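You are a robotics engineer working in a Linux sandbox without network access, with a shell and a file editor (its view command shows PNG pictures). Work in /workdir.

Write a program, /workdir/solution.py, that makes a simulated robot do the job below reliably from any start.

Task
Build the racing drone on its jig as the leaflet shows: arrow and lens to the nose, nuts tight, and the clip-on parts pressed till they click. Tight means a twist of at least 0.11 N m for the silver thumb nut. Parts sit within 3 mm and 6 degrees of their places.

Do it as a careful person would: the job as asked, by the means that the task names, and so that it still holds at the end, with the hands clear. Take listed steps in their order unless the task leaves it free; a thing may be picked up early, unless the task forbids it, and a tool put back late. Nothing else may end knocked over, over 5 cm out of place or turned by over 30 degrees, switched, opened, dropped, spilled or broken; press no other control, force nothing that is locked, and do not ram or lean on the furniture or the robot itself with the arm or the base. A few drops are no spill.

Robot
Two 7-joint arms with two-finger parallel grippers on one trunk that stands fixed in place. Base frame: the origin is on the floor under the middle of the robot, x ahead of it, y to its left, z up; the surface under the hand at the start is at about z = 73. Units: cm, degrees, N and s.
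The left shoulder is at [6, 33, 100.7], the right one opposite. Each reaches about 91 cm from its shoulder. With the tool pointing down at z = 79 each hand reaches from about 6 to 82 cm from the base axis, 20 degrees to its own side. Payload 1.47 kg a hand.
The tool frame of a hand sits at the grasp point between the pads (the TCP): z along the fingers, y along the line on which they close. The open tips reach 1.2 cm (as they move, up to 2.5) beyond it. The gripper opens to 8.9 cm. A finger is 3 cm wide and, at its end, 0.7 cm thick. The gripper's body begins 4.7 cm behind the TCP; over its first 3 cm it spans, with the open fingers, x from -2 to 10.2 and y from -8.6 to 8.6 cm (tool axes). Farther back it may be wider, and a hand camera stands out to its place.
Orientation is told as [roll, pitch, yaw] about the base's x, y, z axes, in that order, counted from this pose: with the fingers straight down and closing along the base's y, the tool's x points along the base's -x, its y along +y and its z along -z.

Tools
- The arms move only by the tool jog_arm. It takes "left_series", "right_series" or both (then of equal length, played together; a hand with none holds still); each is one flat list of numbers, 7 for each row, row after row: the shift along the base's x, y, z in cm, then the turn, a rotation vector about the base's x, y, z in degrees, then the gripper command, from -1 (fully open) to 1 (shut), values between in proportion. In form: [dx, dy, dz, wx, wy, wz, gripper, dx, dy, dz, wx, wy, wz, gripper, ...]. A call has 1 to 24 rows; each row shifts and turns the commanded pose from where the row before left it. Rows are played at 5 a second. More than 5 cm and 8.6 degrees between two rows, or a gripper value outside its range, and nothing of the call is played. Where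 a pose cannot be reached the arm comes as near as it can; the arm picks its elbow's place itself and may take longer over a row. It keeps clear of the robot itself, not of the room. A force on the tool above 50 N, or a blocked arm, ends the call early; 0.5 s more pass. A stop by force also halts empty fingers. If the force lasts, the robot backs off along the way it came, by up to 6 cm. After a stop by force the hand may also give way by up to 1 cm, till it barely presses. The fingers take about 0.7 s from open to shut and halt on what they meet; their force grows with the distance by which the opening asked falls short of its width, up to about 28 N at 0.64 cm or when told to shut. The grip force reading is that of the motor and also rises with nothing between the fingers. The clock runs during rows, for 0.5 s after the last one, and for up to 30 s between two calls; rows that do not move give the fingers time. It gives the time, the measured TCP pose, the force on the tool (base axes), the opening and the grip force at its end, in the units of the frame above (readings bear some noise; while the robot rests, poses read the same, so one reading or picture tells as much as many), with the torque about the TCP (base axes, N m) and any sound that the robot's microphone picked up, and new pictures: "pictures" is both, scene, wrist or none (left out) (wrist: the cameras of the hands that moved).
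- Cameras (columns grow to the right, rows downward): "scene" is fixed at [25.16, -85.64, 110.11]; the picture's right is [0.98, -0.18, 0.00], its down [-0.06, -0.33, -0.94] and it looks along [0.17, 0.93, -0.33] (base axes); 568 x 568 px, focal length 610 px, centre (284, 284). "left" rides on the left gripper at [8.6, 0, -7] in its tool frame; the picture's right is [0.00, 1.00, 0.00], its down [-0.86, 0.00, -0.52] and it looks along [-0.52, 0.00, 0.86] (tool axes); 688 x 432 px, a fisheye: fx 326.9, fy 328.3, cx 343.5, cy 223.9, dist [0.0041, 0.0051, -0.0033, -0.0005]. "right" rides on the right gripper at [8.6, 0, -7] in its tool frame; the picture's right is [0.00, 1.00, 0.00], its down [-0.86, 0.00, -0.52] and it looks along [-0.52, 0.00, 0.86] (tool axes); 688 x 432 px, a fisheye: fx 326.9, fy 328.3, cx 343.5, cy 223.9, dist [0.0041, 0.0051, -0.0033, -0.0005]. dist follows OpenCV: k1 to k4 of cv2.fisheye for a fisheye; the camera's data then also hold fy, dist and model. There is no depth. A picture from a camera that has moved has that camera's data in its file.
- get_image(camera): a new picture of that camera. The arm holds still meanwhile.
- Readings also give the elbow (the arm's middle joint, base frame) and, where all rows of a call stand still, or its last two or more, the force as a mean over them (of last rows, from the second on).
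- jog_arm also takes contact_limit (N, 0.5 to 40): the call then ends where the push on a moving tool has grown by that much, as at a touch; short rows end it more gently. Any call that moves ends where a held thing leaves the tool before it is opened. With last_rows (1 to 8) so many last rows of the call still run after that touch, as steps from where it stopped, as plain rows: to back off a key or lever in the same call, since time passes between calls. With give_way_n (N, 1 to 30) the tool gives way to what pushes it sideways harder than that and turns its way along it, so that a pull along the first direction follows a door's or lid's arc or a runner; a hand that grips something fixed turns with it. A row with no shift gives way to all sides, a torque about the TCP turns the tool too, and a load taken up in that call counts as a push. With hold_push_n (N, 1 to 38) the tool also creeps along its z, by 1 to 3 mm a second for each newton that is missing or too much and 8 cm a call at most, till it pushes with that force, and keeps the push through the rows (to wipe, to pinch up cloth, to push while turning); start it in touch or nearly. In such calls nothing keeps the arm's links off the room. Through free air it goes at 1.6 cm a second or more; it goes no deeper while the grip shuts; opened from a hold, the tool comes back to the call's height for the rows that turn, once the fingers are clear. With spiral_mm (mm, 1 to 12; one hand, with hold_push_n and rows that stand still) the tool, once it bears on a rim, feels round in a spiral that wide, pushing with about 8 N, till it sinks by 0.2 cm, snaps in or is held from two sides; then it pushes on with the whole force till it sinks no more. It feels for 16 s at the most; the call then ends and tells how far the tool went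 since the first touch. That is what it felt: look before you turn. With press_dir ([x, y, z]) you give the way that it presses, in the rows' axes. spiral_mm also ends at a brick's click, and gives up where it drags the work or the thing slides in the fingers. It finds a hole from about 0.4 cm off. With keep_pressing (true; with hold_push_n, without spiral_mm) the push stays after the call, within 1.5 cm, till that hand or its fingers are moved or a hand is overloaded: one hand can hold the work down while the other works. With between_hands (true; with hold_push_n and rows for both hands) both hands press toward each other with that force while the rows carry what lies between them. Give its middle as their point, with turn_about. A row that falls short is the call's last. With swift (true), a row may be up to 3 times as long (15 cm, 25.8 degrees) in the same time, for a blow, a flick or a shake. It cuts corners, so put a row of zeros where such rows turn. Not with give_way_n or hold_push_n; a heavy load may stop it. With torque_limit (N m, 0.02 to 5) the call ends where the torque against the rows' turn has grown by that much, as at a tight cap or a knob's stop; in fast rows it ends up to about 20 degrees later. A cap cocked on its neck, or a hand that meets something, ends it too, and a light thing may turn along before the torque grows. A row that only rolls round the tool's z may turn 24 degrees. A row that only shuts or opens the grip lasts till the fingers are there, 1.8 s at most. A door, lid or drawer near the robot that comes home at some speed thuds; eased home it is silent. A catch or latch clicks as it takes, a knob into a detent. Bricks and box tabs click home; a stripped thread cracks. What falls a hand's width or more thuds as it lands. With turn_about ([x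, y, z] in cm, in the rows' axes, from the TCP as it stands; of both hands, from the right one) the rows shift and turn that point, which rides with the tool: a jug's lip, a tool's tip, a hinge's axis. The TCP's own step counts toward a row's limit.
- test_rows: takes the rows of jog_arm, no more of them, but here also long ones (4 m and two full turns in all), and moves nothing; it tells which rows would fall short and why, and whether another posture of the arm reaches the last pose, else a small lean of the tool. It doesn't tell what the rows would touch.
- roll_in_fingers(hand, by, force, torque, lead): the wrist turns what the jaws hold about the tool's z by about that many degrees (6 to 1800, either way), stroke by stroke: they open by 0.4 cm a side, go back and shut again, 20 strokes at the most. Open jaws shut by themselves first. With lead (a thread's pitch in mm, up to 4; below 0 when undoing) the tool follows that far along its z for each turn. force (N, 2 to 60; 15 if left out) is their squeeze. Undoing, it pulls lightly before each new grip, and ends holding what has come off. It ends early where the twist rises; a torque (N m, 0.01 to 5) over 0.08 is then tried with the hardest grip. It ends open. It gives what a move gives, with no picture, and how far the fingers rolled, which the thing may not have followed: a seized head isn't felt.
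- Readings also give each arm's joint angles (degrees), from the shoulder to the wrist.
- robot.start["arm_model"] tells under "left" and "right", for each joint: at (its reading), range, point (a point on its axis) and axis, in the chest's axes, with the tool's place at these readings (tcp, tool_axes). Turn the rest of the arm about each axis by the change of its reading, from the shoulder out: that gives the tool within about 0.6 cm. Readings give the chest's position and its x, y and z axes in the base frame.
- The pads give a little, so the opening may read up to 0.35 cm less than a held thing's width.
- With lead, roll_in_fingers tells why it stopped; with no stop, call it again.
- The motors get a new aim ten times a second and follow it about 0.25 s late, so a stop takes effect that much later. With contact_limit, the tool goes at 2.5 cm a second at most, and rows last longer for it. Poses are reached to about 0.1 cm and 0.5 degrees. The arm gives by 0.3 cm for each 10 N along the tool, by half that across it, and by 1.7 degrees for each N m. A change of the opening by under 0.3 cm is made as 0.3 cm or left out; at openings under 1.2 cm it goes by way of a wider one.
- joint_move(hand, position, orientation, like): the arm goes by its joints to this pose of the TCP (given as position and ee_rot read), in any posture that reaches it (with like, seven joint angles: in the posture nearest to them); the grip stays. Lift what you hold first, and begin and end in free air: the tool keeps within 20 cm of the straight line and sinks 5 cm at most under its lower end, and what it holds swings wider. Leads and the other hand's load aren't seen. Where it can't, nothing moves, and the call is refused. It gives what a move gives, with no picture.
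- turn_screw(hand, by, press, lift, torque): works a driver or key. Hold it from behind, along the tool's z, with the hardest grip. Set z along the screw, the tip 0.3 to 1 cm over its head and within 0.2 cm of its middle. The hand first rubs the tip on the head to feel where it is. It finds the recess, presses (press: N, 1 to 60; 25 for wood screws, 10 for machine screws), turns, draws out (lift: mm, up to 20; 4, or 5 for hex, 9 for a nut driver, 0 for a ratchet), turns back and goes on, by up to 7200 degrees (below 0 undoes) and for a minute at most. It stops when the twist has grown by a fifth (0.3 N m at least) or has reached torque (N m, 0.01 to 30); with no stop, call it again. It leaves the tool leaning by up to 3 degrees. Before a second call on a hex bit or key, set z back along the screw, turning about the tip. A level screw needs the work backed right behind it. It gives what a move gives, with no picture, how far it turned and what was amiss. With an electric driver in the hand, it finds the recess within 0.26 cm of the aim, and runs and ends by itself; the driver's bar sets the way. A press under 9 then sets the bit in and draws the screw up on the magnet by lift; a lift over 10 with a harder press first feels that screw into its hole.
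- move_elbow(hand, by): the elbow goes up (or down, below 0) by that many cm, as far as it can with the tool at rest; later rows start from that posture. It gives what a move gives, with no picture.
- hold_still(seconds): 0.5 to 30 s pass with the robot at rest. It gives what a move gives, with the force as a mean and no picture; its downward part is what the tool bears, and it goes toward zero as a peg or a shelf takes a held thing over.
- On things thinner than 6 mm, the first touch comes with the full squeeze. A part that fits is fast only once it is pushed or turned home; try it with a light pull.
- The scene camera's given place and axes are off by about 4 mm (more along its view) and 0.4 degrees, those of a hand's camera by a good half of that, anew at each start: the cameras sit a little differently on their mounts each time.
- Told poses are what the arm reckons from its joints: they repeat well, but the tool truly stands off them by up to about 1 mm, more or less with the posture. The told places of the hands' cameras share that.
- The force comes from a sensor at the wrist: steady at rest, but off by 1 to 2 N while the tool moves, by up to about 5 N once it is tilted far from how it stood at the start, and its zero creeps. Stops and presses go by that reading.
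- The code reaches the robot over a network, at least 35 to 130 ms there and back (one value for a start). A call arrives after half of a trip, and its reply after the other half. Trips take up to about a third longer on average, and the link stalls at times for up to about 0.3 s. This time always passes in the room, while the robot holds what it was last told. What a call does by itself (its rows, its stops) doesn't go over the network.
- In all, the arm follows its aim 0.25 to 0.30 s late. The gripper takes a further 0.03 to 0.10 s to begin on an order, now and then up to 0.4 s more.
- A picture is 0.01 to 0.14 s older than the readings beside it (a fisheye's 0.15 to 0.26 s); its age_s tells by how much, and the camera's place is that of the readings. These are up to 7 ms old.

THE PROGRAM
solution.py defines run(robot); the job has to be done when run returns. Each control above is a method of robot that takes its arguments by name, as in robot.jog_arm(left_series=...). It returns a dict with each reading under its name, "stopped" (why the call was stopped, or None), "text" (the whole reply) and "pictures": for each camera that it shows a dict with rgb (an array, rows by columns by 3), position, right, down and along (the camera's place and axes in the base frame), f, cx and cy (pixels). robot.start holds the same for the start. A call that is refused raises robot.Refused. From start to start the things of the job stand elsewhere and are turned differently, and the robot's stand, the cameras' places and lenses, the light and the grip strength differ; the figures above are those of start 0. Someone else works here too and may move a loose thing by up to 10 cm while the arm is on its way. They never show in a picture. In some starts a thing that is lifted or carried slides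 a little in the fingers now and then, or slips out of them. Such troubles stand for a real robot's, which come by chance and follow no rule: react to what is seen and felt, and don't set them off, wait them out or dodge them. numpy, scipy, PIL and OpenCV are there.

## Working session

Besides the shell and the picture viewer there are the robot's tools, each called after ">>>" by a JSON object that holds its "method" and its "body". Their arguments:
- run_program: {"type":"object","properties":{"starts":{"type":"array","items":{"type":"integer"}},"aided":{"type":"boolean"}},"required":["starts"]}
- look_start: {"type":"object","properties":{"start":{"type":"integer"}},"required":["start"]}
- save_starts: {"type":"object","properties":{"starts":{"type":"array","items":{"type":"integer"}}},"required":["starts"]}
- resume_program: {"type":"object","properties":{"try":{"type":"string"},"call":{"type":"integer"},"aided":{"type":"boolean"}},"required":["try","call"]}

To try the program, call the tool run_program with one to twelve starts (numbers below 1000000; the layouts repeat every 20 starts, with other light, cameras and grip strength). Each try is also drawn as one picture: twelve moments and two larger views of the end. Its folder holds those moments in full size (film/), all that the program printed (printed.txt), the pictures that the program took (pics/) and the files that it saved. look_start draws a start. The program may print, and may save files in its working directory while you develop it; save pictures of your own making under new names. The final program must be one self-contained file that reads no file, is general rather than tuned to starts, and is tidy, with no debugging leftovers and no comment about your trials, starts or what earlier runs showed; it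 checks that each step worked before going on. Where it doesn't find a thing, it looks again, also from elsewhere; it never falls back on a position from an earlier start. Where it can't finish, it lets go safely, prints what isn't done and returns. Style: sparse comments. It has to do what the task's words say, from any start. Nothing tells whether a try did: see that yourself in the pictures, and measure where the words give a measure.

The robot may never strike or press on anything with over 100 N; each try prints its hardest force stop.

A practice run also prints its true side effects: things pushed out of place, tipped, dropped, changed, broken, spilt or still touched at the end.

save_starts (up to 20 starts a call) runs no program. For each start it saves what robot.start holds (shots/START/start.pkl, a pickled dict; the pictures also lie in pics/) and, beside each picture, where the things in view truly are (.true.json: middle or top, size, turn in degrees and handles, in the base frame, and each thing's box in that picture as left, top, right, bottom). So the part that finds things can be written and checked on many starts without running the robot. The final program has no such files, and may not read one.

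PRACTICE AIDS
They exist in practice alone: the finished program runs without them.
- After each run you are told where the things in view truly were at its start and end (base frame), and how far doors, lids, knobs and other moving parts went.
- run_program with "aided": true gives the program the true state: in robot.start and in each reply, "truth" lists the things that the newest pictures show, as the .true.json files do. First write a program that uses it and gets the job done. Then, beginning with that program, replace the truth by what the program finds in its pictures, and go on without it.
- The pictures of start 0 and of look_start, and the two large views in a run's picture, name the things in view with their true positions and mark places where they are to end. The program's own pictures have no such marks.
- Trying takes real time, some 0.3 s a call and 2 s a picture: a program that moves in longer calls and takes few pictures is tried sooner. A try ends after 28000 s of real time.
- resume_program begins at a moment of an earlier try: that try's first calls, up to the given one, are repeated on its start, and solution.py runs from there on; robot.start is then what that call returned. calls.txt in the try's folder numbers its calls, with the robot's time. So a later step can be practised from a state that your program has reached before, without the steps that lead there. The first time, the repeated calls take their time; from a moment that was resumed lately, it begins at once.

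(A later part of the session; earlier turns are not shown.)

>>> {"method": "run_program", "body": {"starts": [0,2,4,16], "aided": true}}

```text
start 0: the program ran to its end; ended at 943 s after 471 calls; force stops 0; side effects: none; picture: runs/020_start0/film.png
truly, at the start (base frame, cm): red motor arm middle [34.0, 32.0, 74.5], turned -77.0 degrees; blue motor arm middle [38.4, -20.7, 74.5], turned 179.0 degrees; red motor arm middle [75.0, 40.7, 74.5], turned -65.0 degrees; blue motor arm middle [40.9, 0.9, 74.5], turned -178.0 degrees; gold clamp plate middle [57.9, 29.1, 74.3], turned -107.0 degrees; green speed board middle [66.2, 39.9, 73.4], turned 169.0 degrees; purple flight board middle [47.5, 30.3, 73.4], turned -33.0 degrees; drone top deck middle [44.7, -13.0, 74.7], turned -179.0 degrees; orange camera pod middle [32.7, 14.6, 74.3], turned 37.0 degrees; green antenna mount middle [32.0, 20.6, 73.9], turned -174.0 degrees; silver thumb nut middle [33.7, 9.7, 73.6], turned -15.0 degrees; silver thumb nut middle [51.8, -0.3, 73.6], turned 22.0 degrees; silver thumb nut middle [52.5, -12.0, 73.6], turned 124.0 degrees; silver thumb nut middle [64.9, -5.7, 73.6], turned 76.0 degrees; yellow clip-in battery middle [63.0, 14.2, 74.6], turned -165.0 degrees; red quick-release propeller middle [44.3, 45.9, 73.8], turned -14.0 degrees
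truly, at the end (base frame, cm): red motor arm middle [53.4, 39.6, 74.5], turned -79.0 degrees; blue motor arm middle [38.4, -20.7, 74.5], turned 179.0 degrees; red motor arm middle [75.0, 40.7, 74.5], turned -65.0 degrees; blue motor arm middle [40.7, -4.7, 74.5], turned 160.0 degrees; gold clamp plate middle [57.9, 29.1, 74.3], turned -107.0 degrees; green speed board middle [66.2, 39.9, 73.4], turned 169.0 degrees; purple flight board middle [47.5, 30.3, 73.4], turned -33.0 degrees; drone top deck middle [53.4, -1.9, 76.6], turned 88.0 degrees; orange camera pod middle [35.2, 4.4, 74.3], turned -112.0 degrees; green antenna mount middle [32.0, 20.6, 73.9], turned -174.0 degrees; silver thumb nut middle [33.7, 9.7, 73.6], turned -15.0 degrees; silver thumb nut middle [30.4, -2.5, 73.6], turned 150.0 degrees; silver thumb nut middle [52.5, -12.0, 73.6], turned 124.0 degrees; silver thumb nut middle [64.9, -5.7, 73.6], turned 76.0 degrees; yellow clip-in battery middle [63.0, 14.2, 74.6], turned -165.0 degrees; red quick-release propeller middle [44.3, 45.9, 73.8], turned -14.0 degrees

start 2: the program ran to its end; ended at 1423 s after 671 calls; force stops 0; side effects: none; picture: runs/020_start2/film.png
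truly, at the start (base frame, cm): red motor arm middle [26.4, 17.0, 74.5], turned -64.0 degrees; blue motor arm middle [25.1, -20.7, 74.5], turned -79.0 degrees; red motor arm middle [28.5, 33.2, 74.5], turned 87.0 degrees; blue motor arm middle [34.3, -15.5, 74.5], turned -92.0 degrees; gold clamp plate middle [52.1, 26.6, 74.3], turned -68.0 degrees; green speed board middle [41.4, 29.9, 73.4], turned -108.0 degrees; purple flight board middle [35.3, 19.0, 73.4], turned -32.0 degrees; drone top deck middle [45.8, -14.9, 74.7], turned 89.0 degrees; orange camera pod middle [34.4, 36.6, 74.3], turned -15.0 degrees; green antenna mount middle [25.9, -4.1, 73.9], turned -138.0 degrees; silver thumb nut middle [35.2, -25.0, 73.6], turned -179.0 degrees; silver thumb nut middle [47.7, 15.4, 73.6], turned 157.0 degrees; silver thumb nut middle [25.4, -11.3, 73.6], turned 163.0 degrees; silver thumb nut middle [61.1, -7.8, 73.6], turned -17.0 degrees; yellow clip-in battery middle [60.4, 11.5, 74.6], turned 9.0 degrees; red quick-release propeller middle [35.6, 51.6, 73.8], turned 106.0 degrees
truly, at the end (base frame, cm): red motor arm middle [52.7, -22.9, 74.5], turned 121.0 degrees; blue motor arm middle [25.1, -20.7, 74.5], turned -79.0 degrees; red motor arm middle [28.5, 33.2, 74.5], turned 87.0 degrees; blue motor arm middle [28.0, 11.3, 74.5], turned -77.0 degrees; gold clamp plate middle [52.1, 26.6, 74.3], turned -68.0 degrees; green speed board middle [41.4, 29.9, 73.4], turned -108.0 degrees; purple flight board middle [35.3, 19.0, 73.4], turned -32.0 degrees; drone top deck middle [36.7, -13.1, 76.6], turned -180.0 degrees; orange camera pod middle [30.7, -8.0, 74.2], turned -91.0 degrees; green antenna mount middle [25.9, -4.1, 73.9], turned -138.0 degrees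; silver thumb nut middle [35.2, -25.0, 73.6], turned -179.0 degrees; silver thumb nut middle [49.2, 17.7, 73.6], turned -70.0 degrees; silver thumb nut middle [25.4, -11.3, 73.6], turned 163.0 degrees; silver thumb nut middle [31.4, 5.9, 73.8], turned -7.0 degrees; yellow clip-in battery middle [60.4, 11.5, 74.6], turned 9.0 degrees; red quick-release propeller middle [35.6, 51.6, 73.8], turned 106.0 degrees

start 4: the program ran to its end; ended at 2298 s after 1101 calls; force stops 0; side effects: none; picture: runs/020_start4/film.png
truly, at the start (base frame, cm): red motor arm middle [33.4, 34.6, 74.5], turned 82.0 degrees; blue motor arm middle [29.7, -14.0, 74.5], turned -75.0 degrees; red motor arm middle [38.7, 33.8, 74.5], turned 90.0 degrees; blue motor arm middle [41.3, -5.7, 74.5], turned -104.0 degrees; gold clamp plate middle [56.8, 37.3, 74.3], turned -123.0 degrees; green speed board middle [50.9, 28.0, 73.4], turned 147.0 degrees; purple flight board middle [30.8, 16.6, 73.4], turned -49.0 degrees; drone top deck middle [55.5, -14.0, 74.7], turned 15.0 degrees; orange camera pod middle [30.6, 2.0, 74.3], turned -25.0 degrees; green antenna mount middle [43.7, 29.4, 73.9], turned -101.0 degrees; silver thumb nut middle [65.2, 17.7, 73.6], turned 18.0 degrees; silver thumb nut middle [54.4, -0.6, 73.6], turned -112.0 degrees; silver thumb nut middle [58.8, -4.5, 73.6], turned 140.0 degrees; silver thumb nut middle [68.1, -17.3, 73.6], turned -88.0 degrees; yellow clip-in battery middle [67.9, 26.3, 74.6], turned 173.0 degrees; red quick-release propeller middle [36.6, 50.1, 73.8], turned 19.0 degrees
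truly, at the end (base frame, cm): red motor arm middle [33.4, 34.6, 74.5], turned 82.0 degrees; blue motor arm middle [29.7, -14.0, 74.5], turned -75.0 degrees; red motor arm middle [34.9, -4.5, 74.1], turned -4.0 degrees; blue motor arm middle [41.4, -5.7, 74.5], turned -105.0 degrees; gold clamp plate middle [56.8, 37.3, 74.3], turned -123.0 degrees; green speed board middle [50.9, 28.0, 73.4], turned 147.0 degrees; purple flight board middle [30.8, 16.6, 73.4], turned -49.0 degrees; drone top deck middle [50.1, -2.0, 76.6], turned 87.0 degrees; orange camera pod middle [30.3, 2.1, 74.3], turned -13.0 degrees; green antenna mount middle [43.7, 29.4, 73.9], turned -101.0 degrees; silver thumb nut middle [65.2, 17.7, 73.6], turned 18.0 degrees; silver thumb nut middle [33.7, 1.7, 73.8], turned 32.0 degrees; silver thumb nut middle [33.8, 10.2, 73.6], turned -172.0 degrees; yellow clip-in battery middle [67.9, 26.3, 74.6], turned 173.0 degrees; red quick-release propeller middle [36.6, 50.1, 73.8], turned 19.0 degrees; blue quick-release propeller middle [42.7, -34.7, 73.8], turned 71.0 degrees

start 16: the program ran to its end; ended at 1735 s after 864 calls; force stops 0; side effects: none; picture: runs/020_start16/film.png
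truly, at the start (base frame, cm): red motor arm middle [33.8, 35.1, 74.5], turned -95.0 degrees; blue motor arm middle [29.6, -13.4, 74.5], turned 55.0 degrees; red motor arm middle [37.9, 22.4, 74.5], turned -161.0 degrees; blue motor arm middle [37.6, -3.5, 74.5], turned -178.0 degrees; gold clamp plate middle [49.4, 26.9, 74.3], turned -102.0 degrees; green speed board middle [46.3, 38.4, 73.4], turned -57.0 degrees; purple flight board middle [55.2, 39.4, 73.4], turned -17.0 degrees; drone top deck middle [42.1, -12.4, 74.7], turned 50.0 degrees; orange camera pod middle [22.5, 9.5, 74.3], turned -40.0 degrees; green antenna mount middle [58.8, 17.1, 73.9], turned 42.0 degrees; silver thumb nut middle [28.9, 9.4, 73.6], turned 105.0 degrees; silver thumb nut middle [29.8, 5.4, 73.6], turned 61.0 degrees; silver thumb nut middle [58.4, 8.1, 73.6], turned 2.0 degrees; silver thumb nut middle [48.1, -20.6, 73.6], turned 115.0 degrees; yellow clip-in battery middle [54.4, -14.7, 74.6], turned -7.0 degrees; red quick-release propeller middle [32.8, 50.4, 73.8], turned 47.0 degrees
truly, at the end (base frame, cm): red motor arm middle [33.8, 35.1, 74.5], turned -95.0 degrees; blue motor arm middle [29.6, -13.4, 74.5], turned 55.0 degrees; red motor arm middle [27.3, -7.4, 74.5], turned 39.0 degrees; blue motor arm middle [37.6, -3.5, 74.5], turned -178.0 degrees; gold clamp plate middle [49.4, 26.9, 74.3], turned -102.0 degrees; green speed board middle [46.3, 38.4, 73.4], turned -57.0 degrees; purple flight board middle [55.2, 39.4, 73.4], turned -17.0 degrees; drone top deck middle [27.8, 2.1, 76.6], turned 89.0 degrees; orange camera pod middle [22.6, 9.5, 74.3], turned -40.0 degrees; green antenna mount middle [58.8, 17.1, 73.9], turned 42.0 degrees; silver thumb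 nut middle [28.9, 9.4, 73.6], turned 105.0 degrees; silver thumb nut middle [40.3, 15.5, 74.0], turned 92.0 degrees; silver thumb nut middle [47.2, 23.3, 73.6], turned -70.0 degrees; silver thumb nut middle [48.1, -20.6, 73.6], turned 115.0 degrees; yellow clip-in battery middle [54.4, -14.7, 74.6], turned -7.0 degrees; red quick-release propeller middle [32.8, 50.4, 73.8], turned 47.0 degrees
```

```bash
cd /workdir && cat src/f_task.py
```

```text
# ---------------------------------------------------------------- the job

LOOSE = [0.5, 0.5, 0.5, 1, 1, 3]
HIGH, CLEAR = 14.0, 9.5
NUT_TORQUE, NUT_PITCH = 0.16, 0.8


class Bench:
    def __init__(self, robot):
        self.readings = dict(robot.start)
        self.hands = [Hand(robot, self.readings, side) for side in ('left', 'right')]
        self.active = None
        self.level = 73.0
        self.table = self.jig = None
        self.loose, self.built, self.fixed, self.tried, self.upset = [], [], [], [], set()
        self.steps = leaflet_steps()

    # ------------------------------------------------------------ getting about

    def park(self, hand):
        return pose([22, 60 * np.sign(hand.shoulder[1]), self.level + 36], tool(180))

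    def use(self, hand):
        if self.active not in (None, hand):
            self.swing(self.active, self.park(self.active))
        self.active = hand

    def height(self, T, bulk):
        return carry(T, bulk)[:, 2].min() - self.level

    def raised(self, T, bulk, height=CLEAR):
        """The pose, or the nearest above it at which all of the bulk is this high over the table."""
        return shifted(T, Z * max(0.0, height - self.height(T, bulk)))

    def leaflet_room(self, T, bulk):
        return 9.0 if self.table is None else self.table.leaflet.clearance(carry(T, bulk)).min()

    def route(self, hand, start, goal, bulk, height=CLEAR):
        """Up, across and down to the goal, round or over the leaflet."""
        up, over = self.raised(start, bulk, height), self.raised(goal, bulk, height)
        back = [shifted(T, -heading(hand.bearing(T)) * max(hand.distance(T) - 40, 0)) for T in (up, over)]
        high = [self.raised(T, bulk, height + 24) for T in (up, over)]
        for via in ([], back[:1], back[1:], back, high):
            stops = [up] + via + [over]
            across = [self.raised(T, bulk, height) for a, b in zip(stops, stops[1:]) for T in hand.path(a, b)]
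            if all(self.leaflet_room(T, bulk) > 2.0 for T in across[:-1]):
                break
        poses = hand.path(start, up) + [up] if up[2, 3] > start[2, 3] + 0.3 else []
        return poses + across + ([over] + hand.path(over, goal) if over[2, 3] > goal[2, 3] + 0.01 else [])

    def travel(self, hand, goal, height=CLEAR):
        if not hand.follow(self.route(hand, hand.aim, goal, hand.bulk(), height), rest=2):
            raise Trouble('the arm was stopped on its way')

    def swing(self, hand, goal):
        """Takes the empty hand to a pose high over the table, by its joints where that way is clear."""
        self.use(hand)
        bulk = hand.bulk()
        if self.height(hand.T, bulk) < HIGH - 0.7:
            hand.go(self.raised(hand.aim, bulk, HIGH))
        first, last = hand.read('joint angles'), hand.posture(goal)
        way = [] if last is None else [hand.forward(q)[0] for q in np.linspace(first, last, 14)]
        if way and all(self.leaflet_room(T, bulk) > 3 and self.height(T, bulk) > 11 for T in way):
            if hand.jump(goal):
                return
        self.travel(hand, goal, HIGH)

    def look_down(self, hand, spot, height):
        """A picture with the spot well in view, clear of the fingers."""
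        for yaw, pitch in ((180, 15), (180, 31), (135, 15), (225, 15), (90, 15), (270, 15)):
            R = tool(yaw, pitch)
            T = pose(np.r_[spot[:2], self.level + height] - R @ CAMERA, R)
            if hand.posture(T) is not None and hand.distance(T) > 17 and self.leaflet_room(T, hand.bulk()) > 1:
                self.swing(hand, T)
                return hand.look()
        return None

    def nearest(self, spot):
        return min(self.hands, key=lambda hand: norm((hand.shoulder - spot)[:2]))

    # ------------------------------------------------------------ looking

    def screens(self, view, things=(), load=None):
        out = [(fingers(view.gap), view.tcp, 0.12)] + [(t.kind.shape, t.T, 0.08) for t in things]
        return out + ([(load.kind.shape, view.tcp @ load.T, 0.12)] if load else [])

    def match(self, shape, view, guess, sigma, spans, screens=()):
        """Fits the shape after a search that reaches as far as spans along and about the guess's axes."""
        start, spans = guess, np.array(spans, float)
        for scale, width in ((1.0, 2.5), (0.25, 1.2)):
            outline = Outline(view, shape, start, screens, 250)
            if len(outline.points):
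                start = nudged(start, search([outline], np.c_[spans, spans / ([7] * 3 + [4] * 3)] * scale, width))
        return Fit(shape, [view], guess, sigma, lambda _: screens, start)

    def find_jig(self):
        for x, y in ((52, 8), (40, 8), (64, 8), (52, 30), (52, -15)):
            view = self.look_down(self.nearest(np.array([x, y, 0])), (x, y), 42)
            found = sightings([view], self.level, [JIG]) if view else []
            if found and found[0].score > 0.4:
                self.jig = Thing(JIG, self.match(JIG.shape, view, found[0].T, [1, 1, 0.02, 0.01, 0.01, 5],
                                                 flat(0.8, 6), self.screens(view)).T)
                return
        raise Trouble('the jig is not to be seen')

    def feel_table(self, hand):
        """The table's height beside the jig, as this arm reckons it."""
        space = self.table.space(self.others(None))
        places = np.dstack([self.table.xy, np.full(space.shape, self.level)])[::4, ::4][space[::4, ::4] > 3]
        hand.order, bulk = 1.5, hand.bulk(1.5)
        tried = []
        for place in sorted(places, key=lambda p: norm(p - self.jig.place) + 0.3 * hand.distance(pose(p))):
            T = self.raised(pose(place, tool(hand.bearing(pose(place)) + 180)), bulk, 0)
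            if any(norm(place - p) < 6 for p in tried) or self.room(hand, T, 1.5, self.others(None)) < 1:
                continue
            self.swing(hand, self.raised(T, bulk, HIGH))
            hand.go(shifted(T, Z * 4.5))
            touched = hand.lower(6, [4, 4.5, 5, 5.5], 3)
            level = self.level + self.height(hand.T, hand.bulk())
            hand.go(self.raised(T, bulk, HIGH))
            tried.append(place)
            if (touched and level < self.level + 0.3) or len(tried) > 2:
                return level
        return self.level

    def calibrate(self, hand):
        """Finds how the camera sits on the hand, from the jig seen from several sides and from its own fingers."""
        jig = pose([*self.jig.place[:2], self.feel_table(hand)], yaw_of(self.jig.T))
        hand.open(WIDEST)
        views = []
        for twist, pitch in ((-135, 0), (-70, 20), (0, 0), (0, 40), (70, 20), (135, 0)):
            R = tool(hand.bearing(jig) + 180 + twist, pitch)
            T = pose(carry(jig, [0, 0, 2]) - R @ (CAMERA + 23 * rot(Y * 10) @ SIGHT), R)
            T = self.raised(T, hand.bulk(), HIGH)
            if hand.reaches(T) and self.leaflet_room(T, hand.bulk()) > 2:
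                self.swing(hand, T)
                views.append(hand.look())
        hand.jig, told = jig, hand.mount
        for reach in (0.8, 0.2):
            fits = [(v, self.match(JIG.shape, v, hand.jig, LOOSE, flat(reach, 2), self.screens(v)), None, [0.04, 0.06])
                    for v in views]
            fits += [(v, self.match(fingers(v.gap), v, v.tcp, [0.1] * 3 + [0.3] * 3, flat(0.15, 0)), v.tcp, [0.07, 0.2])
                     for v in views if reach < 0.5]
            terms = [(v.tcp @ told, inv(v.cam) @ fit.T, known,
                      np.linalg.inv(np.linalg.cholesky(fit.cov + np.diag(np.repeat(noise, 3) ** 2))))
                     for v, fit, known, noise in fits if fit.support > 0.45]

            def misses(x):
                return np.hstack([weight @ offset(nudged(cam, x[:6]) @ seen, nudged(jig, x[6:]) if at is None else at)
                                  for cam, seen, at, weight in terms] + [x / ([0.3] * 6 + [1, 1, 0.02, 0.03, 0.03, 2])])

            x = least_squares(misses, np.zeros(12), loss='soft_l1', diff_step=1e-4).x
            hand.mount, hand.jig = nudged(told, x[:6]), nudged(jig, x[6:] * [1, 1, 1, 0, 0, 1])
            self.note('cal', hand.side, len(terms), x[:6], hand.jig[:3, 3], jig[2, 3].round(2), np.sqrt(np.mean(misses(x) ** 2)).round(2))

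    def survey(self):
        """Looks over the whole table, and from other places too if that doesn't show all the parts still to go in."""
        wanted = Counter(step.kind.name for step in self.steps if step.part is None)
        kinds = [kind for name in wanted for kind in rests(name)]
        views, found = [], []
        rounds = ([(11, -36), (-13, -36), (-13, -12), (11, -12), (11, 12), (-13, 12), (-13, 36), (11, 36)],
                  [(0, 46), (18, 24), (-2, 24), (-20, 24), (-20, 0), (19, 0), (18, -24), (-2, -24), (-20, -24), (0, -46)])
        for spots, height in zip(rounds, (42, 34)):
            spots = carry(self.jig.T, np.c_[spots, np.zeros(len(spots))])
            new = [self.look_down(self.nearest(spot), spot, height) for spot in spots]
            new = [view for view in new if view]
            views += new
            if self.table is None:
                self.table = Table(views, self.level, self.jig.T)
            self.table.update(views)
            found = sorted(found + sightings(new, self.level, kinds), key=lambda t: -t.score)
            self.loose = self.table.sort_out(found, wanted, [self.jig] + self.built)
            for thing in self.loose:
                self.note('refine', thing, self.refine(thing.view, thing, 0.8))
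            for name in self.upset & set(wanted):
                self.find_fallen(name, wanted[name], views)
            if sum(thing.score > 0.5 for thing in self.loose) == sum(wanted.values()):
                break
        self.note('survey', len(self.loose), 'of', sum(wanted.values()), len(views))

    def find_fallen(self, name, count, views):
        """Looks closely at what may be such a part, however it lies, until all of them are found."""
        doubtful = [t for t in self.loose if t.kind.name == name and t.score < 0.7]
        self.loose = [t for t in self.loose if t not in doubtful]
        missing = count - sum(t.kind.name == name for t in self.loose)
        found = doubtful + sightings(views, self.level, rests(name, True)[1:]) if missing else []
        for thing in self.table.sort_out(found, {name: 5}, self.others(None)):
            view = missing and self.look_down(self.nearest(thing.place), thing.place, 25)
            if view and self.spot(view, thing) and self.table.sort_out([thing], {name: 1}, self.others(None)):
                self.loose.append(Thing(thing.kind, thing.T))
                missing -= 1

    def start(self):
        for hand in self.hands:
            hand.open(WIDEST)
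            if not hand.jump(self.park(hand)):
                self.travel(hand, self.park(hand))
        self.find_jig()
        self.survey()
        for hand in self.hands[::-1]:
            self.calibrate(hand)
        self.jig.T = nudged(self.hands[0].jig, offset(self.hands[0].jig, self.hands[1].jig) / 2)
        self.level = self.table.level = self.jig.T[2, 3]
        for thing in self.loose:
            thing.T = shifted(thing.T, Z * (self.level - thing.place[2]))
            self.refine(thing.view, thing, 0.5)
            thing.view = None

    # ------------------------------------------------------------ choosing a grip

    def effort(self, hand, T):
        return max(abs(hand.distance(T) - 46) - 12, 0) / 6 + max(abs(hand.twist(T)) - 100, 0) / 25

    def room(self, hand, T, gap, things):
        """The fingers' clearance at this pose; below 0 if the hand can't get there."""
        bulk = hand.bulk(gap)
        if not (hand.reaches(T) and hand.reaches(self.raised(T, bulk))) or self.leaflet_room(T, bulk) < 1.0:
            return -1.0
        if self.height(T, BODY.corners) < 1.0:
            return -1.0
        tips, body = hand_clearance(T, gap, things)
        return tips if body > 0.5 else -1.0

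    def others(self, thing):
        return [t for t in self.loose + self.fixed + self.built + [self.jig] if t is not thing]

    def pick_cost(self, hand, thing, grip):
        """How awkward it is to take the thing with this grip; None if that can't be done."""
        tries = sum(h is hand and g is grip and norm(place - thing.place) < 2 for h, g, place in self.tried)
        room = self.room(hand, thing.lying @ grip.T, grip.width + 1.0, self.others(thing))
        return None if room < 0.1 or tries > 1 else 4 * max(0.8 - room, 0) + tries

    def overhang(self, thing, T):
        """What it costs that the thing, at this pose, reaches out over parts that are still to be picked up."""
        points = carry(T, thing.kind.shape.cloud)[:, None, :2]
        gaps = [np.linalg.norm(points - t.cloud[:, :2], axis=-1).min() for t in self.loose
                if t is not thing and norm(t.place - T[:3, 3]) < t.kind.radius + thing.kind.radius + 4]
        return 3 * max(0, 3 - min(gaps, default=3))

    def has_room(self, hand, grip, step, T):
        """Whether the hand can be at this pose to put the step's part in."""
        key = hand, grip, T.tobytes()
        if key not in step.roomy:
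            step.roomy[key] = self.room(hand, T, grip.width + 0.4, self.built + [self.jig]) > -0.3
        return step.roomy[key]

    def holds(self, thing, direct):
        """The hands and grips that can take the thing, the easiest first."""
        holds = [(self.effort(hand, thing.lying @ grip.T) + abs(grip.pitch) / 5 + abs(grip.short) / 3, hand, grip)
                 for hand in self.hands for grip in GRIPS[thing.kind] if grip.direct or not direct]
        holds = [(cost, self.pick_cost(hand, thing, grip), hand, grip) for cost, hand, grip in holds]
        holds = [(cost + extra, hand, grip, None) for cost, extra, hand, grip in holds if extra is not None]
        return sorted(holds, key=lambda hold: hold[0])

    def choose(self, thing, step):
        """The easiest (cost, hand, grip, goal) that takes the thing straight to its place or rights it, or None."""
        if thing.kind.better:
            return next(iter(self.holds(thing, True)), None)
        base = step.host.part.T if step.host else self.jig.T
        options, overhangs = [], [self.overhang(thing, base @ goal) for goal in step.goals]
        for hand, grip in product(self.hands, (g for g in GRIPS[thing.kind] if g.direct)):
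            pick = thing.lying @ grip.T
            effort, twist = self.effort(hand, pick) + abs(grip.pitch) / 3, hand.twist(pick)
            for goal, overhang in zip(step.goals, overhangs):
                put = base @ goal @ inv(thing.kind.lies) @ grip.T
                cost = effort + self.effort(hand, put) + overhang + abs(twist - hand.twist(put)) / 300
                options.append((cost, hand, grip, goal, put))
        best, extra = None, {}
        for cost, hand, grip, goal, put in sorted(options, key=lambda o: o[0]):
            if best and cost >= best[0]:
                break
            if (hand, grip) not in extra:
< truncated lines 275-311 >
...------------------------------------------------- taking a part

    def spot(self, view, thing, reach=4.0):
        """Updates a loose thing's pose from a close view; tells whether it is still there."""
        plan = Plan([view], self.level, thing.place, thing.kind.radius + reach + 2, 0.12)
        options = [(0, thing)]
        for kind in rests(thing.kind.name, thing.kind.name in self.upset):
            found = [t for yaw in np.arange(0.0, kind.period, 7.5)
                     for t in plan.find(kind, 0.25, [yaw]) if norm(t.middle - thing.middle) < reach]
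            for t in found:
                t.score -= 0.05 * norm(t.middle - thing.middle)
            found = sorted(found, key=lambda t: -t.score)[:12]
            fits = [(self.refine(view, t, 0.8), t) for t in found if t.score > 0.6 * found[0].score]
            options += sorted(fits, key=lambda fit: fit[0] + 0.5 * fit[1].score)[-1:]
        support, best = max(options, key=lambda fit: fit[0] - 0.08 * bool(fit[1].kind.better))
        self.note('spot', best, support, options)
        if support > 0.4:
            was = yaw_of(thing.lying)
            thing.T = pose(best.place, was + wrap(yaw_of(best.lying) - was, best.kind.period)) @ best.kind.lies
            thing.kind = best.kind
        return support > 0.4

    def refine(self, view, thing, reach):
        """Fits a lying thing's edges to the view; returns the share of them that match."""
        kind = thing.kind
        fit = self.match(kind.lying_shape, view, thing.lying, [reach, reach, 0.03, 0.1, 0.1, 6],
                         flat(reach, 0 if kind is NUT else 8), self.screens(view))
        if fit.support > 0.3:
            thing.T = pose(fit.T[:3, 3], yaw_of(fit.T)) @ kind.lies
        return fit.support

    def note(self, *args):
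        pass

    def pick(self, hand, thing, grip, target):
        """Takes the thing, for the hand to go on to the target; returns False if a close look calls for another plan."""
        planned = Thing(thing.kind, thing.T)
        try:
            self.swing(hand, self.raised(thing.lying @ grip.T, hand.bulk(WIDEST), HIGH))
        except Trouble:
            self.tried += [(hand, grip, thing.place)] * 2
            raise
        if hand.gap < WIDEST - 0.3:
            hand.open(WIDEST)
        if not self.spot(hand.look(), thing):
            raise Trouble(f'the {thing.kind.name} is no longer where it was')
        change = offset(planned.lying, thing.lying)
        if thing.kind is not planned.kind or norm(change[:3]) > 1.0 or abs(change[5]) > 15:
            return False
        self.tried.append((hand, grip, thing.place))
        T = thing.lying @ grip.T
        hand.order = gap = min(grip.width + 1.0, WIDEST)
        bulk = hand.bulk(gap)
        loaded = np.vstack([bulk, carry(inv(T), thing.cloud)])
        if not hand.can_follow(hand.path(hand.aim, T) + self.route(hand, T, target, loaded)):
            self.tried.append(self.tried[-1])
            return False
        if not hand.settle(self.raised(T, bulk, 4.2), within=0.1):
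            raise Trouble('the hand met something')
        floor, rise = shifted(T, -Z * self.height(T, bulk)), 0.0
        if min(hand_clearance(floor, gap, self.others(None))) > 0.05:
            depth = hand.aim[2, 3] - floor[2, 3]
            hand.lower(depth + 0.45, [depth], 3)
            rise = hand.T[2, 3] - floor[2, 3]
            self.note('touch', hand, rise, offset(floor, hand.T))
            if rise > 0.3:
                raise Trouble('the fingers met something')
        elif hand.lower(hand.aim[2, 3] - T[2, 3], [], 3):
            raise Trouble('the fingers met something')
        hand.go(shifted(T, Z * rise))
        load = Thing(thing.kind, inv(shifted(hand.T, -Z * rise)) @ thing.T)
        hand.shut()
        self.note('grip', hand, load.T, inv(grip.T) @ thing.kind.lies)
        slack = 2 if thing.kind.better else 1
        if abs(hand.gap - grip.width) > 0.25 * slack or self.see_load(hand.look(), load) > 0.5 * slack:
            raise Trouble(f'the grip on the {thing.kind.name} is amiss')
        self.loose.remove(thing)
        self.table.vacate(thing)
        if thing.kind is CLAMP_ON_BLOCK:
            self.fixed = [Thing(BLOCK, thing.lying)]
        hand.load, hand.width, load.home = load, grip.width, (thing, T)
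        return True

    def see_load(self, view, load):
        """Finds how the part sits in the fingers now; returns by about how many cm that has changed."""
        middle = pose((0, 0, tip_reach(view.gap) - 0.5))
        shape = Shape().add(load.kind.shape, inv(middle) @ load.T)
        guess, screens = view.tcp @ middle, self.screens(view)
        near = self.match(shape, view, guess, [0.12, 0.1, 0.04, 0.5, 0.6, 1.5], flat(0.3, 1.5), screens)
        wide = self.match(shape, view, guess, [0.6, 0.1, 0.6, 0.7, 8, 1.5], [1.0, 0, 1.0, 0, 12, 0], screens)
        self.note('load', near, offset(guess, near.T), wide, offset(guess, wide.T))
        fit = wide if wide.support > near.support + 0.22 else near
        if fit.support < 0.25:
            return 9.0
        load.T = inv(view.tcp) @ fit.T @ inv(middle) @ load.T
        if load.kind is ANTENNA:
            # Its round head may roll between the fingers.
            spins = [Fit(load.kind.shape, [view], view.tcp @ load.T @ pose(turn=float(angle)), [0.03] * 3 + [0.2, 0.2, 3],
                         lambda _: screens) for angle in range(-30, 31, 5)]
            load.T = inv(view.tcp) @ max(spins, key=lambda spin: spin.support).T
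        change = offset(guess, fit.T)
        return norm(change[[0, 2]]) + abs(change[4]) / 25

    def put_down(self, hand, thing, T):
        """Sets the load down with the hand at this pose, where it is to lie as this thing."""
        T = self.raised(T, hand.bulk(), 0)
        self.travel(hand, shifted(T, Z * 4))
        hand.lower(5.0, [4], 4)
        if hand.T[2, 3] > T[2, 3] + 0.9:
            self.table.bare &= ~self.table.footprint([thing])
            raise Trouble(f"the {thing.kind.name} won't go down on the table")
        self.let_go(hand)
        self.loose.append(thing)

    def let_go(self, hand):
        hand.open(max(hand.gap, hand.width) + 0.6 if hand.order == 0 else hand.gap)
        hand.go(self.raised(hand.aim, hand.bulk(), CLEAR + 1), rest=2)
        hand.open(WIDEST)

    def move(self, thing, kind, step):
        """Lays the thing down elsewhere as this kind; tells whether there was a way to."""
        for _, hand, grip, _ in self.holds(thing, kind is thing.kind.better)[:4]:
            place = self.clearing(hand, thing, grip, kind, step)
            if place:
                self.note('fetch', thing.kind.name, hand.side, grip.pitch, grip.short, thing.place, place[0].place, kind is thing.kind.better)
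                if self.pick(hand, thing, grip, place[1]):
                    self.put_down(hand, *place)
                return True
        return False

    def prepare(self, thing, step):
        """Rights a thing that can't go straight in, or moves it to a better place; tells whether there was a way to."""
        kinds = [thing.kind.better, thing.kind] if thing.kind.better else rests(thing.kind.name)[:1]
        return any(self.move(thing, kind, step) for kind in kinds)

    # ------------------------------------------------------------ putting a part in

    def see_base(self, hand, view, step):
        """The pose of the jig or part that takes this step's part, as this view shows it."""
        jig = self.match(JIG.shape, view, hand.jig, [0.12, 0.12, 0.08, 0.12, 0.12, 0.2], flat(0.2, 0),
                         self.screens(view, self.built, hand.load))
        self.note('jig', jig, offset(hand.jig, jig.T))
        if step.host is None:
            return jig.T
        host = step.host.part
        guess = jig.T @ inv(self.jig.T) @ host.T
        fit = self.match(host.kind.shape, view, guess, [0.06, 0.06, 0.03, 0.3, 0.3, 0.6], flat(0.15, 0),
                         self.screens(view, [t for t in self.built if t is not host], hand.load))
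        self.note('host', fit, offset(guess, fit.T))
        return fit.T

    def insert(self, hand, step, goal):
        """Lowers the held part over its post or into its socket and presses it home; returns its place as seen."""
        entry, name, held = step.entries[0], step.kind.name, hand.load.T
        seat = (hand.jig @ inv(self.jig.T) @ step.host.part.T if step.host else hand.jig) @ goal

        def over(height):
            return seat @ pose((0, 0, height)) @ inv(hand.load.T)

        def left():
            return carry(inv(seat) @ hand.T, hand.load.T[:3, 3])[2]

        hover = entry + max(2.0, norm(split_turn(over(0))[1]) / 6)
        self.travel(hand, over(hover))
        upright = norm(split_turn(over(0))[1]) < 20
        for attempt, (ahead, aside) in enumerate(((0, 0), (1, 0), (-1, 0), (0, 1), (0, -1), (2, 0), (-2, 0))):
            view = hand.look()
            slide = self.see_load(view, hand.load)
            room = self.room(hand, over(0), hand.width + 0.4, self.built + [self.jig])
            if slide > (0.18 if step.regrips < 2 else 5) or (room < -0.5 and norm(offset(held, hand.load.T)[3:]) > 4):
                step.regrips += 1
                raise Trouble(f'the {name} has slid in the fingers')
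            seat = self.see_base(hand, view, step) @ goal
            across = hand.T[:3, 1] * [1, 1, 0]
            hand.settle(shifted(over(entry + 0.5), 0.13 * (ahead * np.cross(across, Z) + aside * across)),
                        hand.load.T[:3, 3])
            self.note('aligned', offset(seat, hand.T @ hand.load.T))
            clicks, start = hand.clicks, left()
            hand.lower(start + 0.45, [start - z for z in step.entries + [step.stop]], 5)
            self.note('lowered', offset(seat, hand.T @ hand.load.T), hand.force)
            on_rim = upright and (step.clips or attempt > 1)
            if step.stop + (0.07 if step.clips else 0.2) < left() < entry + (0.2 if on_rim else -0.08):
                hand.feel_in()
                self.note('felt', offset(seat, hand.T @ hand.load.T), hand.force)
                if left() > step.stop + 0.15:
                    hand.lower(left() + 0.45, [left() - step.stop], 8)
            if step.clips and left() < step.stop + 0.15:
                for force in (15, 24, 33):
                    if hand.clicks == clicks:
                        hand.press(force)
                        self.note('pressed', force, hand.clicks - clicks, offset(seat, hand.T @ hand.load.T), hand.force)
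                hand.press(2)
            if hand.clicks > clicks if step.clips else left() < step.stop + 0.2:
                return seat
            hand.go(shifted(hand.aim, Z * (entry + 0.6 - left())))
            hand.go(over(hover), rest=2)
        raise Trouble(f"the {name} won't go on")

    def screw(self, hand):
        """Runs the nut down its thread, until it twice won't turn under more than the twist that is asked for."""
        hand.load, rolled, stops = None, 0.0, 0
        while stops < 2 and rolled < 4000:
            reply = hand.call('roll_in_fingers', hand=hand.side, by=60 if stops else 1800, force=15,
                              torque=NUT_TORQUE, lead=NUT_PITCH)
            hand.aim, hand.order = hand.T, hand.gap
            rolled += max(reply.get('fingers rolled', 0), 30)
            stops = stops + 1 if 'twist' in (reply['stopped'] or '') else 0
        self.note('rolled', rolled)
        return stops == 2

    def is_in_place(self, hand, kind, seat):
        for turn in (0, 60, -60):
            if turn:
                T = self.raised(pose(seat[:3, 3], rot(Z * turn) @ tool(hand.bearing(seat) + 180)), hand.bulk(), HIGH)
                self.travel(hand, T)
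            view = hand.look()
            fit = self.match(kind.shape, view, seat, [0.3, 0.3, 0.2, 1, 1, 3], flat(0.5, 4), self.screens(view, self.built))
            miss = offset(seat, fit.T)
            self.note('check', fit, miss)
            if fit.support > 0.3 and norm(miss[:3]) < 0.4 and abs(miss[5]) < 6:
                return True
        return False

    def install(self, step):
        """Puts one of the step's parts in, or else moves one to a place from which that can be done."""
        name = step.kind.name
        things = sorted((t for t in self.loose if t.kind.name == name), key=lambda t: norm(t.place - self.jig.place))
        for thing in things:
            choice = not thing.kind.better and self.choose(thing, step)
            if choice:
                break
        else:
            if not any(self.prepare(thing, step) for thing in things):
                raise Trouble(f'no {name} is within reach')
            return
        _, hand, grip, goal = choice
        self.note('step', name, hand.side, grip.pitch)
        target = (step.host.part.T if step.host else self.jig.T) @ goal
        if not self.pick(hand, thing, grip, target @ inv(thing.kind.lies) @ grip.T):
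            return
        seat = self.insert(hand, step, goal)
        fast = step.kind is not NUT or self.screw(hand)
        self.let_go(hand)
        if not (self.is_in_place(hand, step.kind, seat) and fast):
            raise Trouble(f"the {name} doesn't sit as it should")
        step.part = Thing(step.kind, target)
        self.built.append(step.part)

    def set_aside(self, hand):
        """Puts a held part back where it was taken; tells whether it lies there as before."""
        try:
            if hand.load:
                self.put_down(hand, *hand.load.home)
                return True
        except Trouble as trouble:
            print(trouble)
        if hand.load:
            hand.lower(self.height(hand.T, hand.bulk()) + 1, [], 4)
        self.let_go(hand)
        return False

    def complete(self, step):
        self.tried, troubles = [], Counter()
        for _ in range(16):
            try:
                self.install(step)
            except Trouble as trouble:
                print(trouble)
                self.note('TROUBLE', trouble)
                troubles[str(trouble)] += 1
                self.upset.add(step.kind.name)
                known = self.set_aside(self.active)
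                if troubles[str(trouble)] > 4:
                    break
                if not known:
                    self.survey()
            if step.part:
                return
        raise Trouble(f'the {step.kind.name} could not be put in')

    def finish(self):
        if self.active:
            self.set_aside(self.active)
            self.swing(self.active, self.park(self.active))


def run(robot):
    bench = Bench(robot)
    try:
        bench.start()
        for step in bench.steps:
            bench.complete(step)
    except Trouble as trouble:
        print(trouble)
    try:
        bench.finish()
    except Trouble as trouble:
        print(trouble)
    missing = [step.kind.name for step in bench.steps if step.part is None]
    print('Not done: ' + ', '.join(missing) if missing else 'The drone is built.')
```

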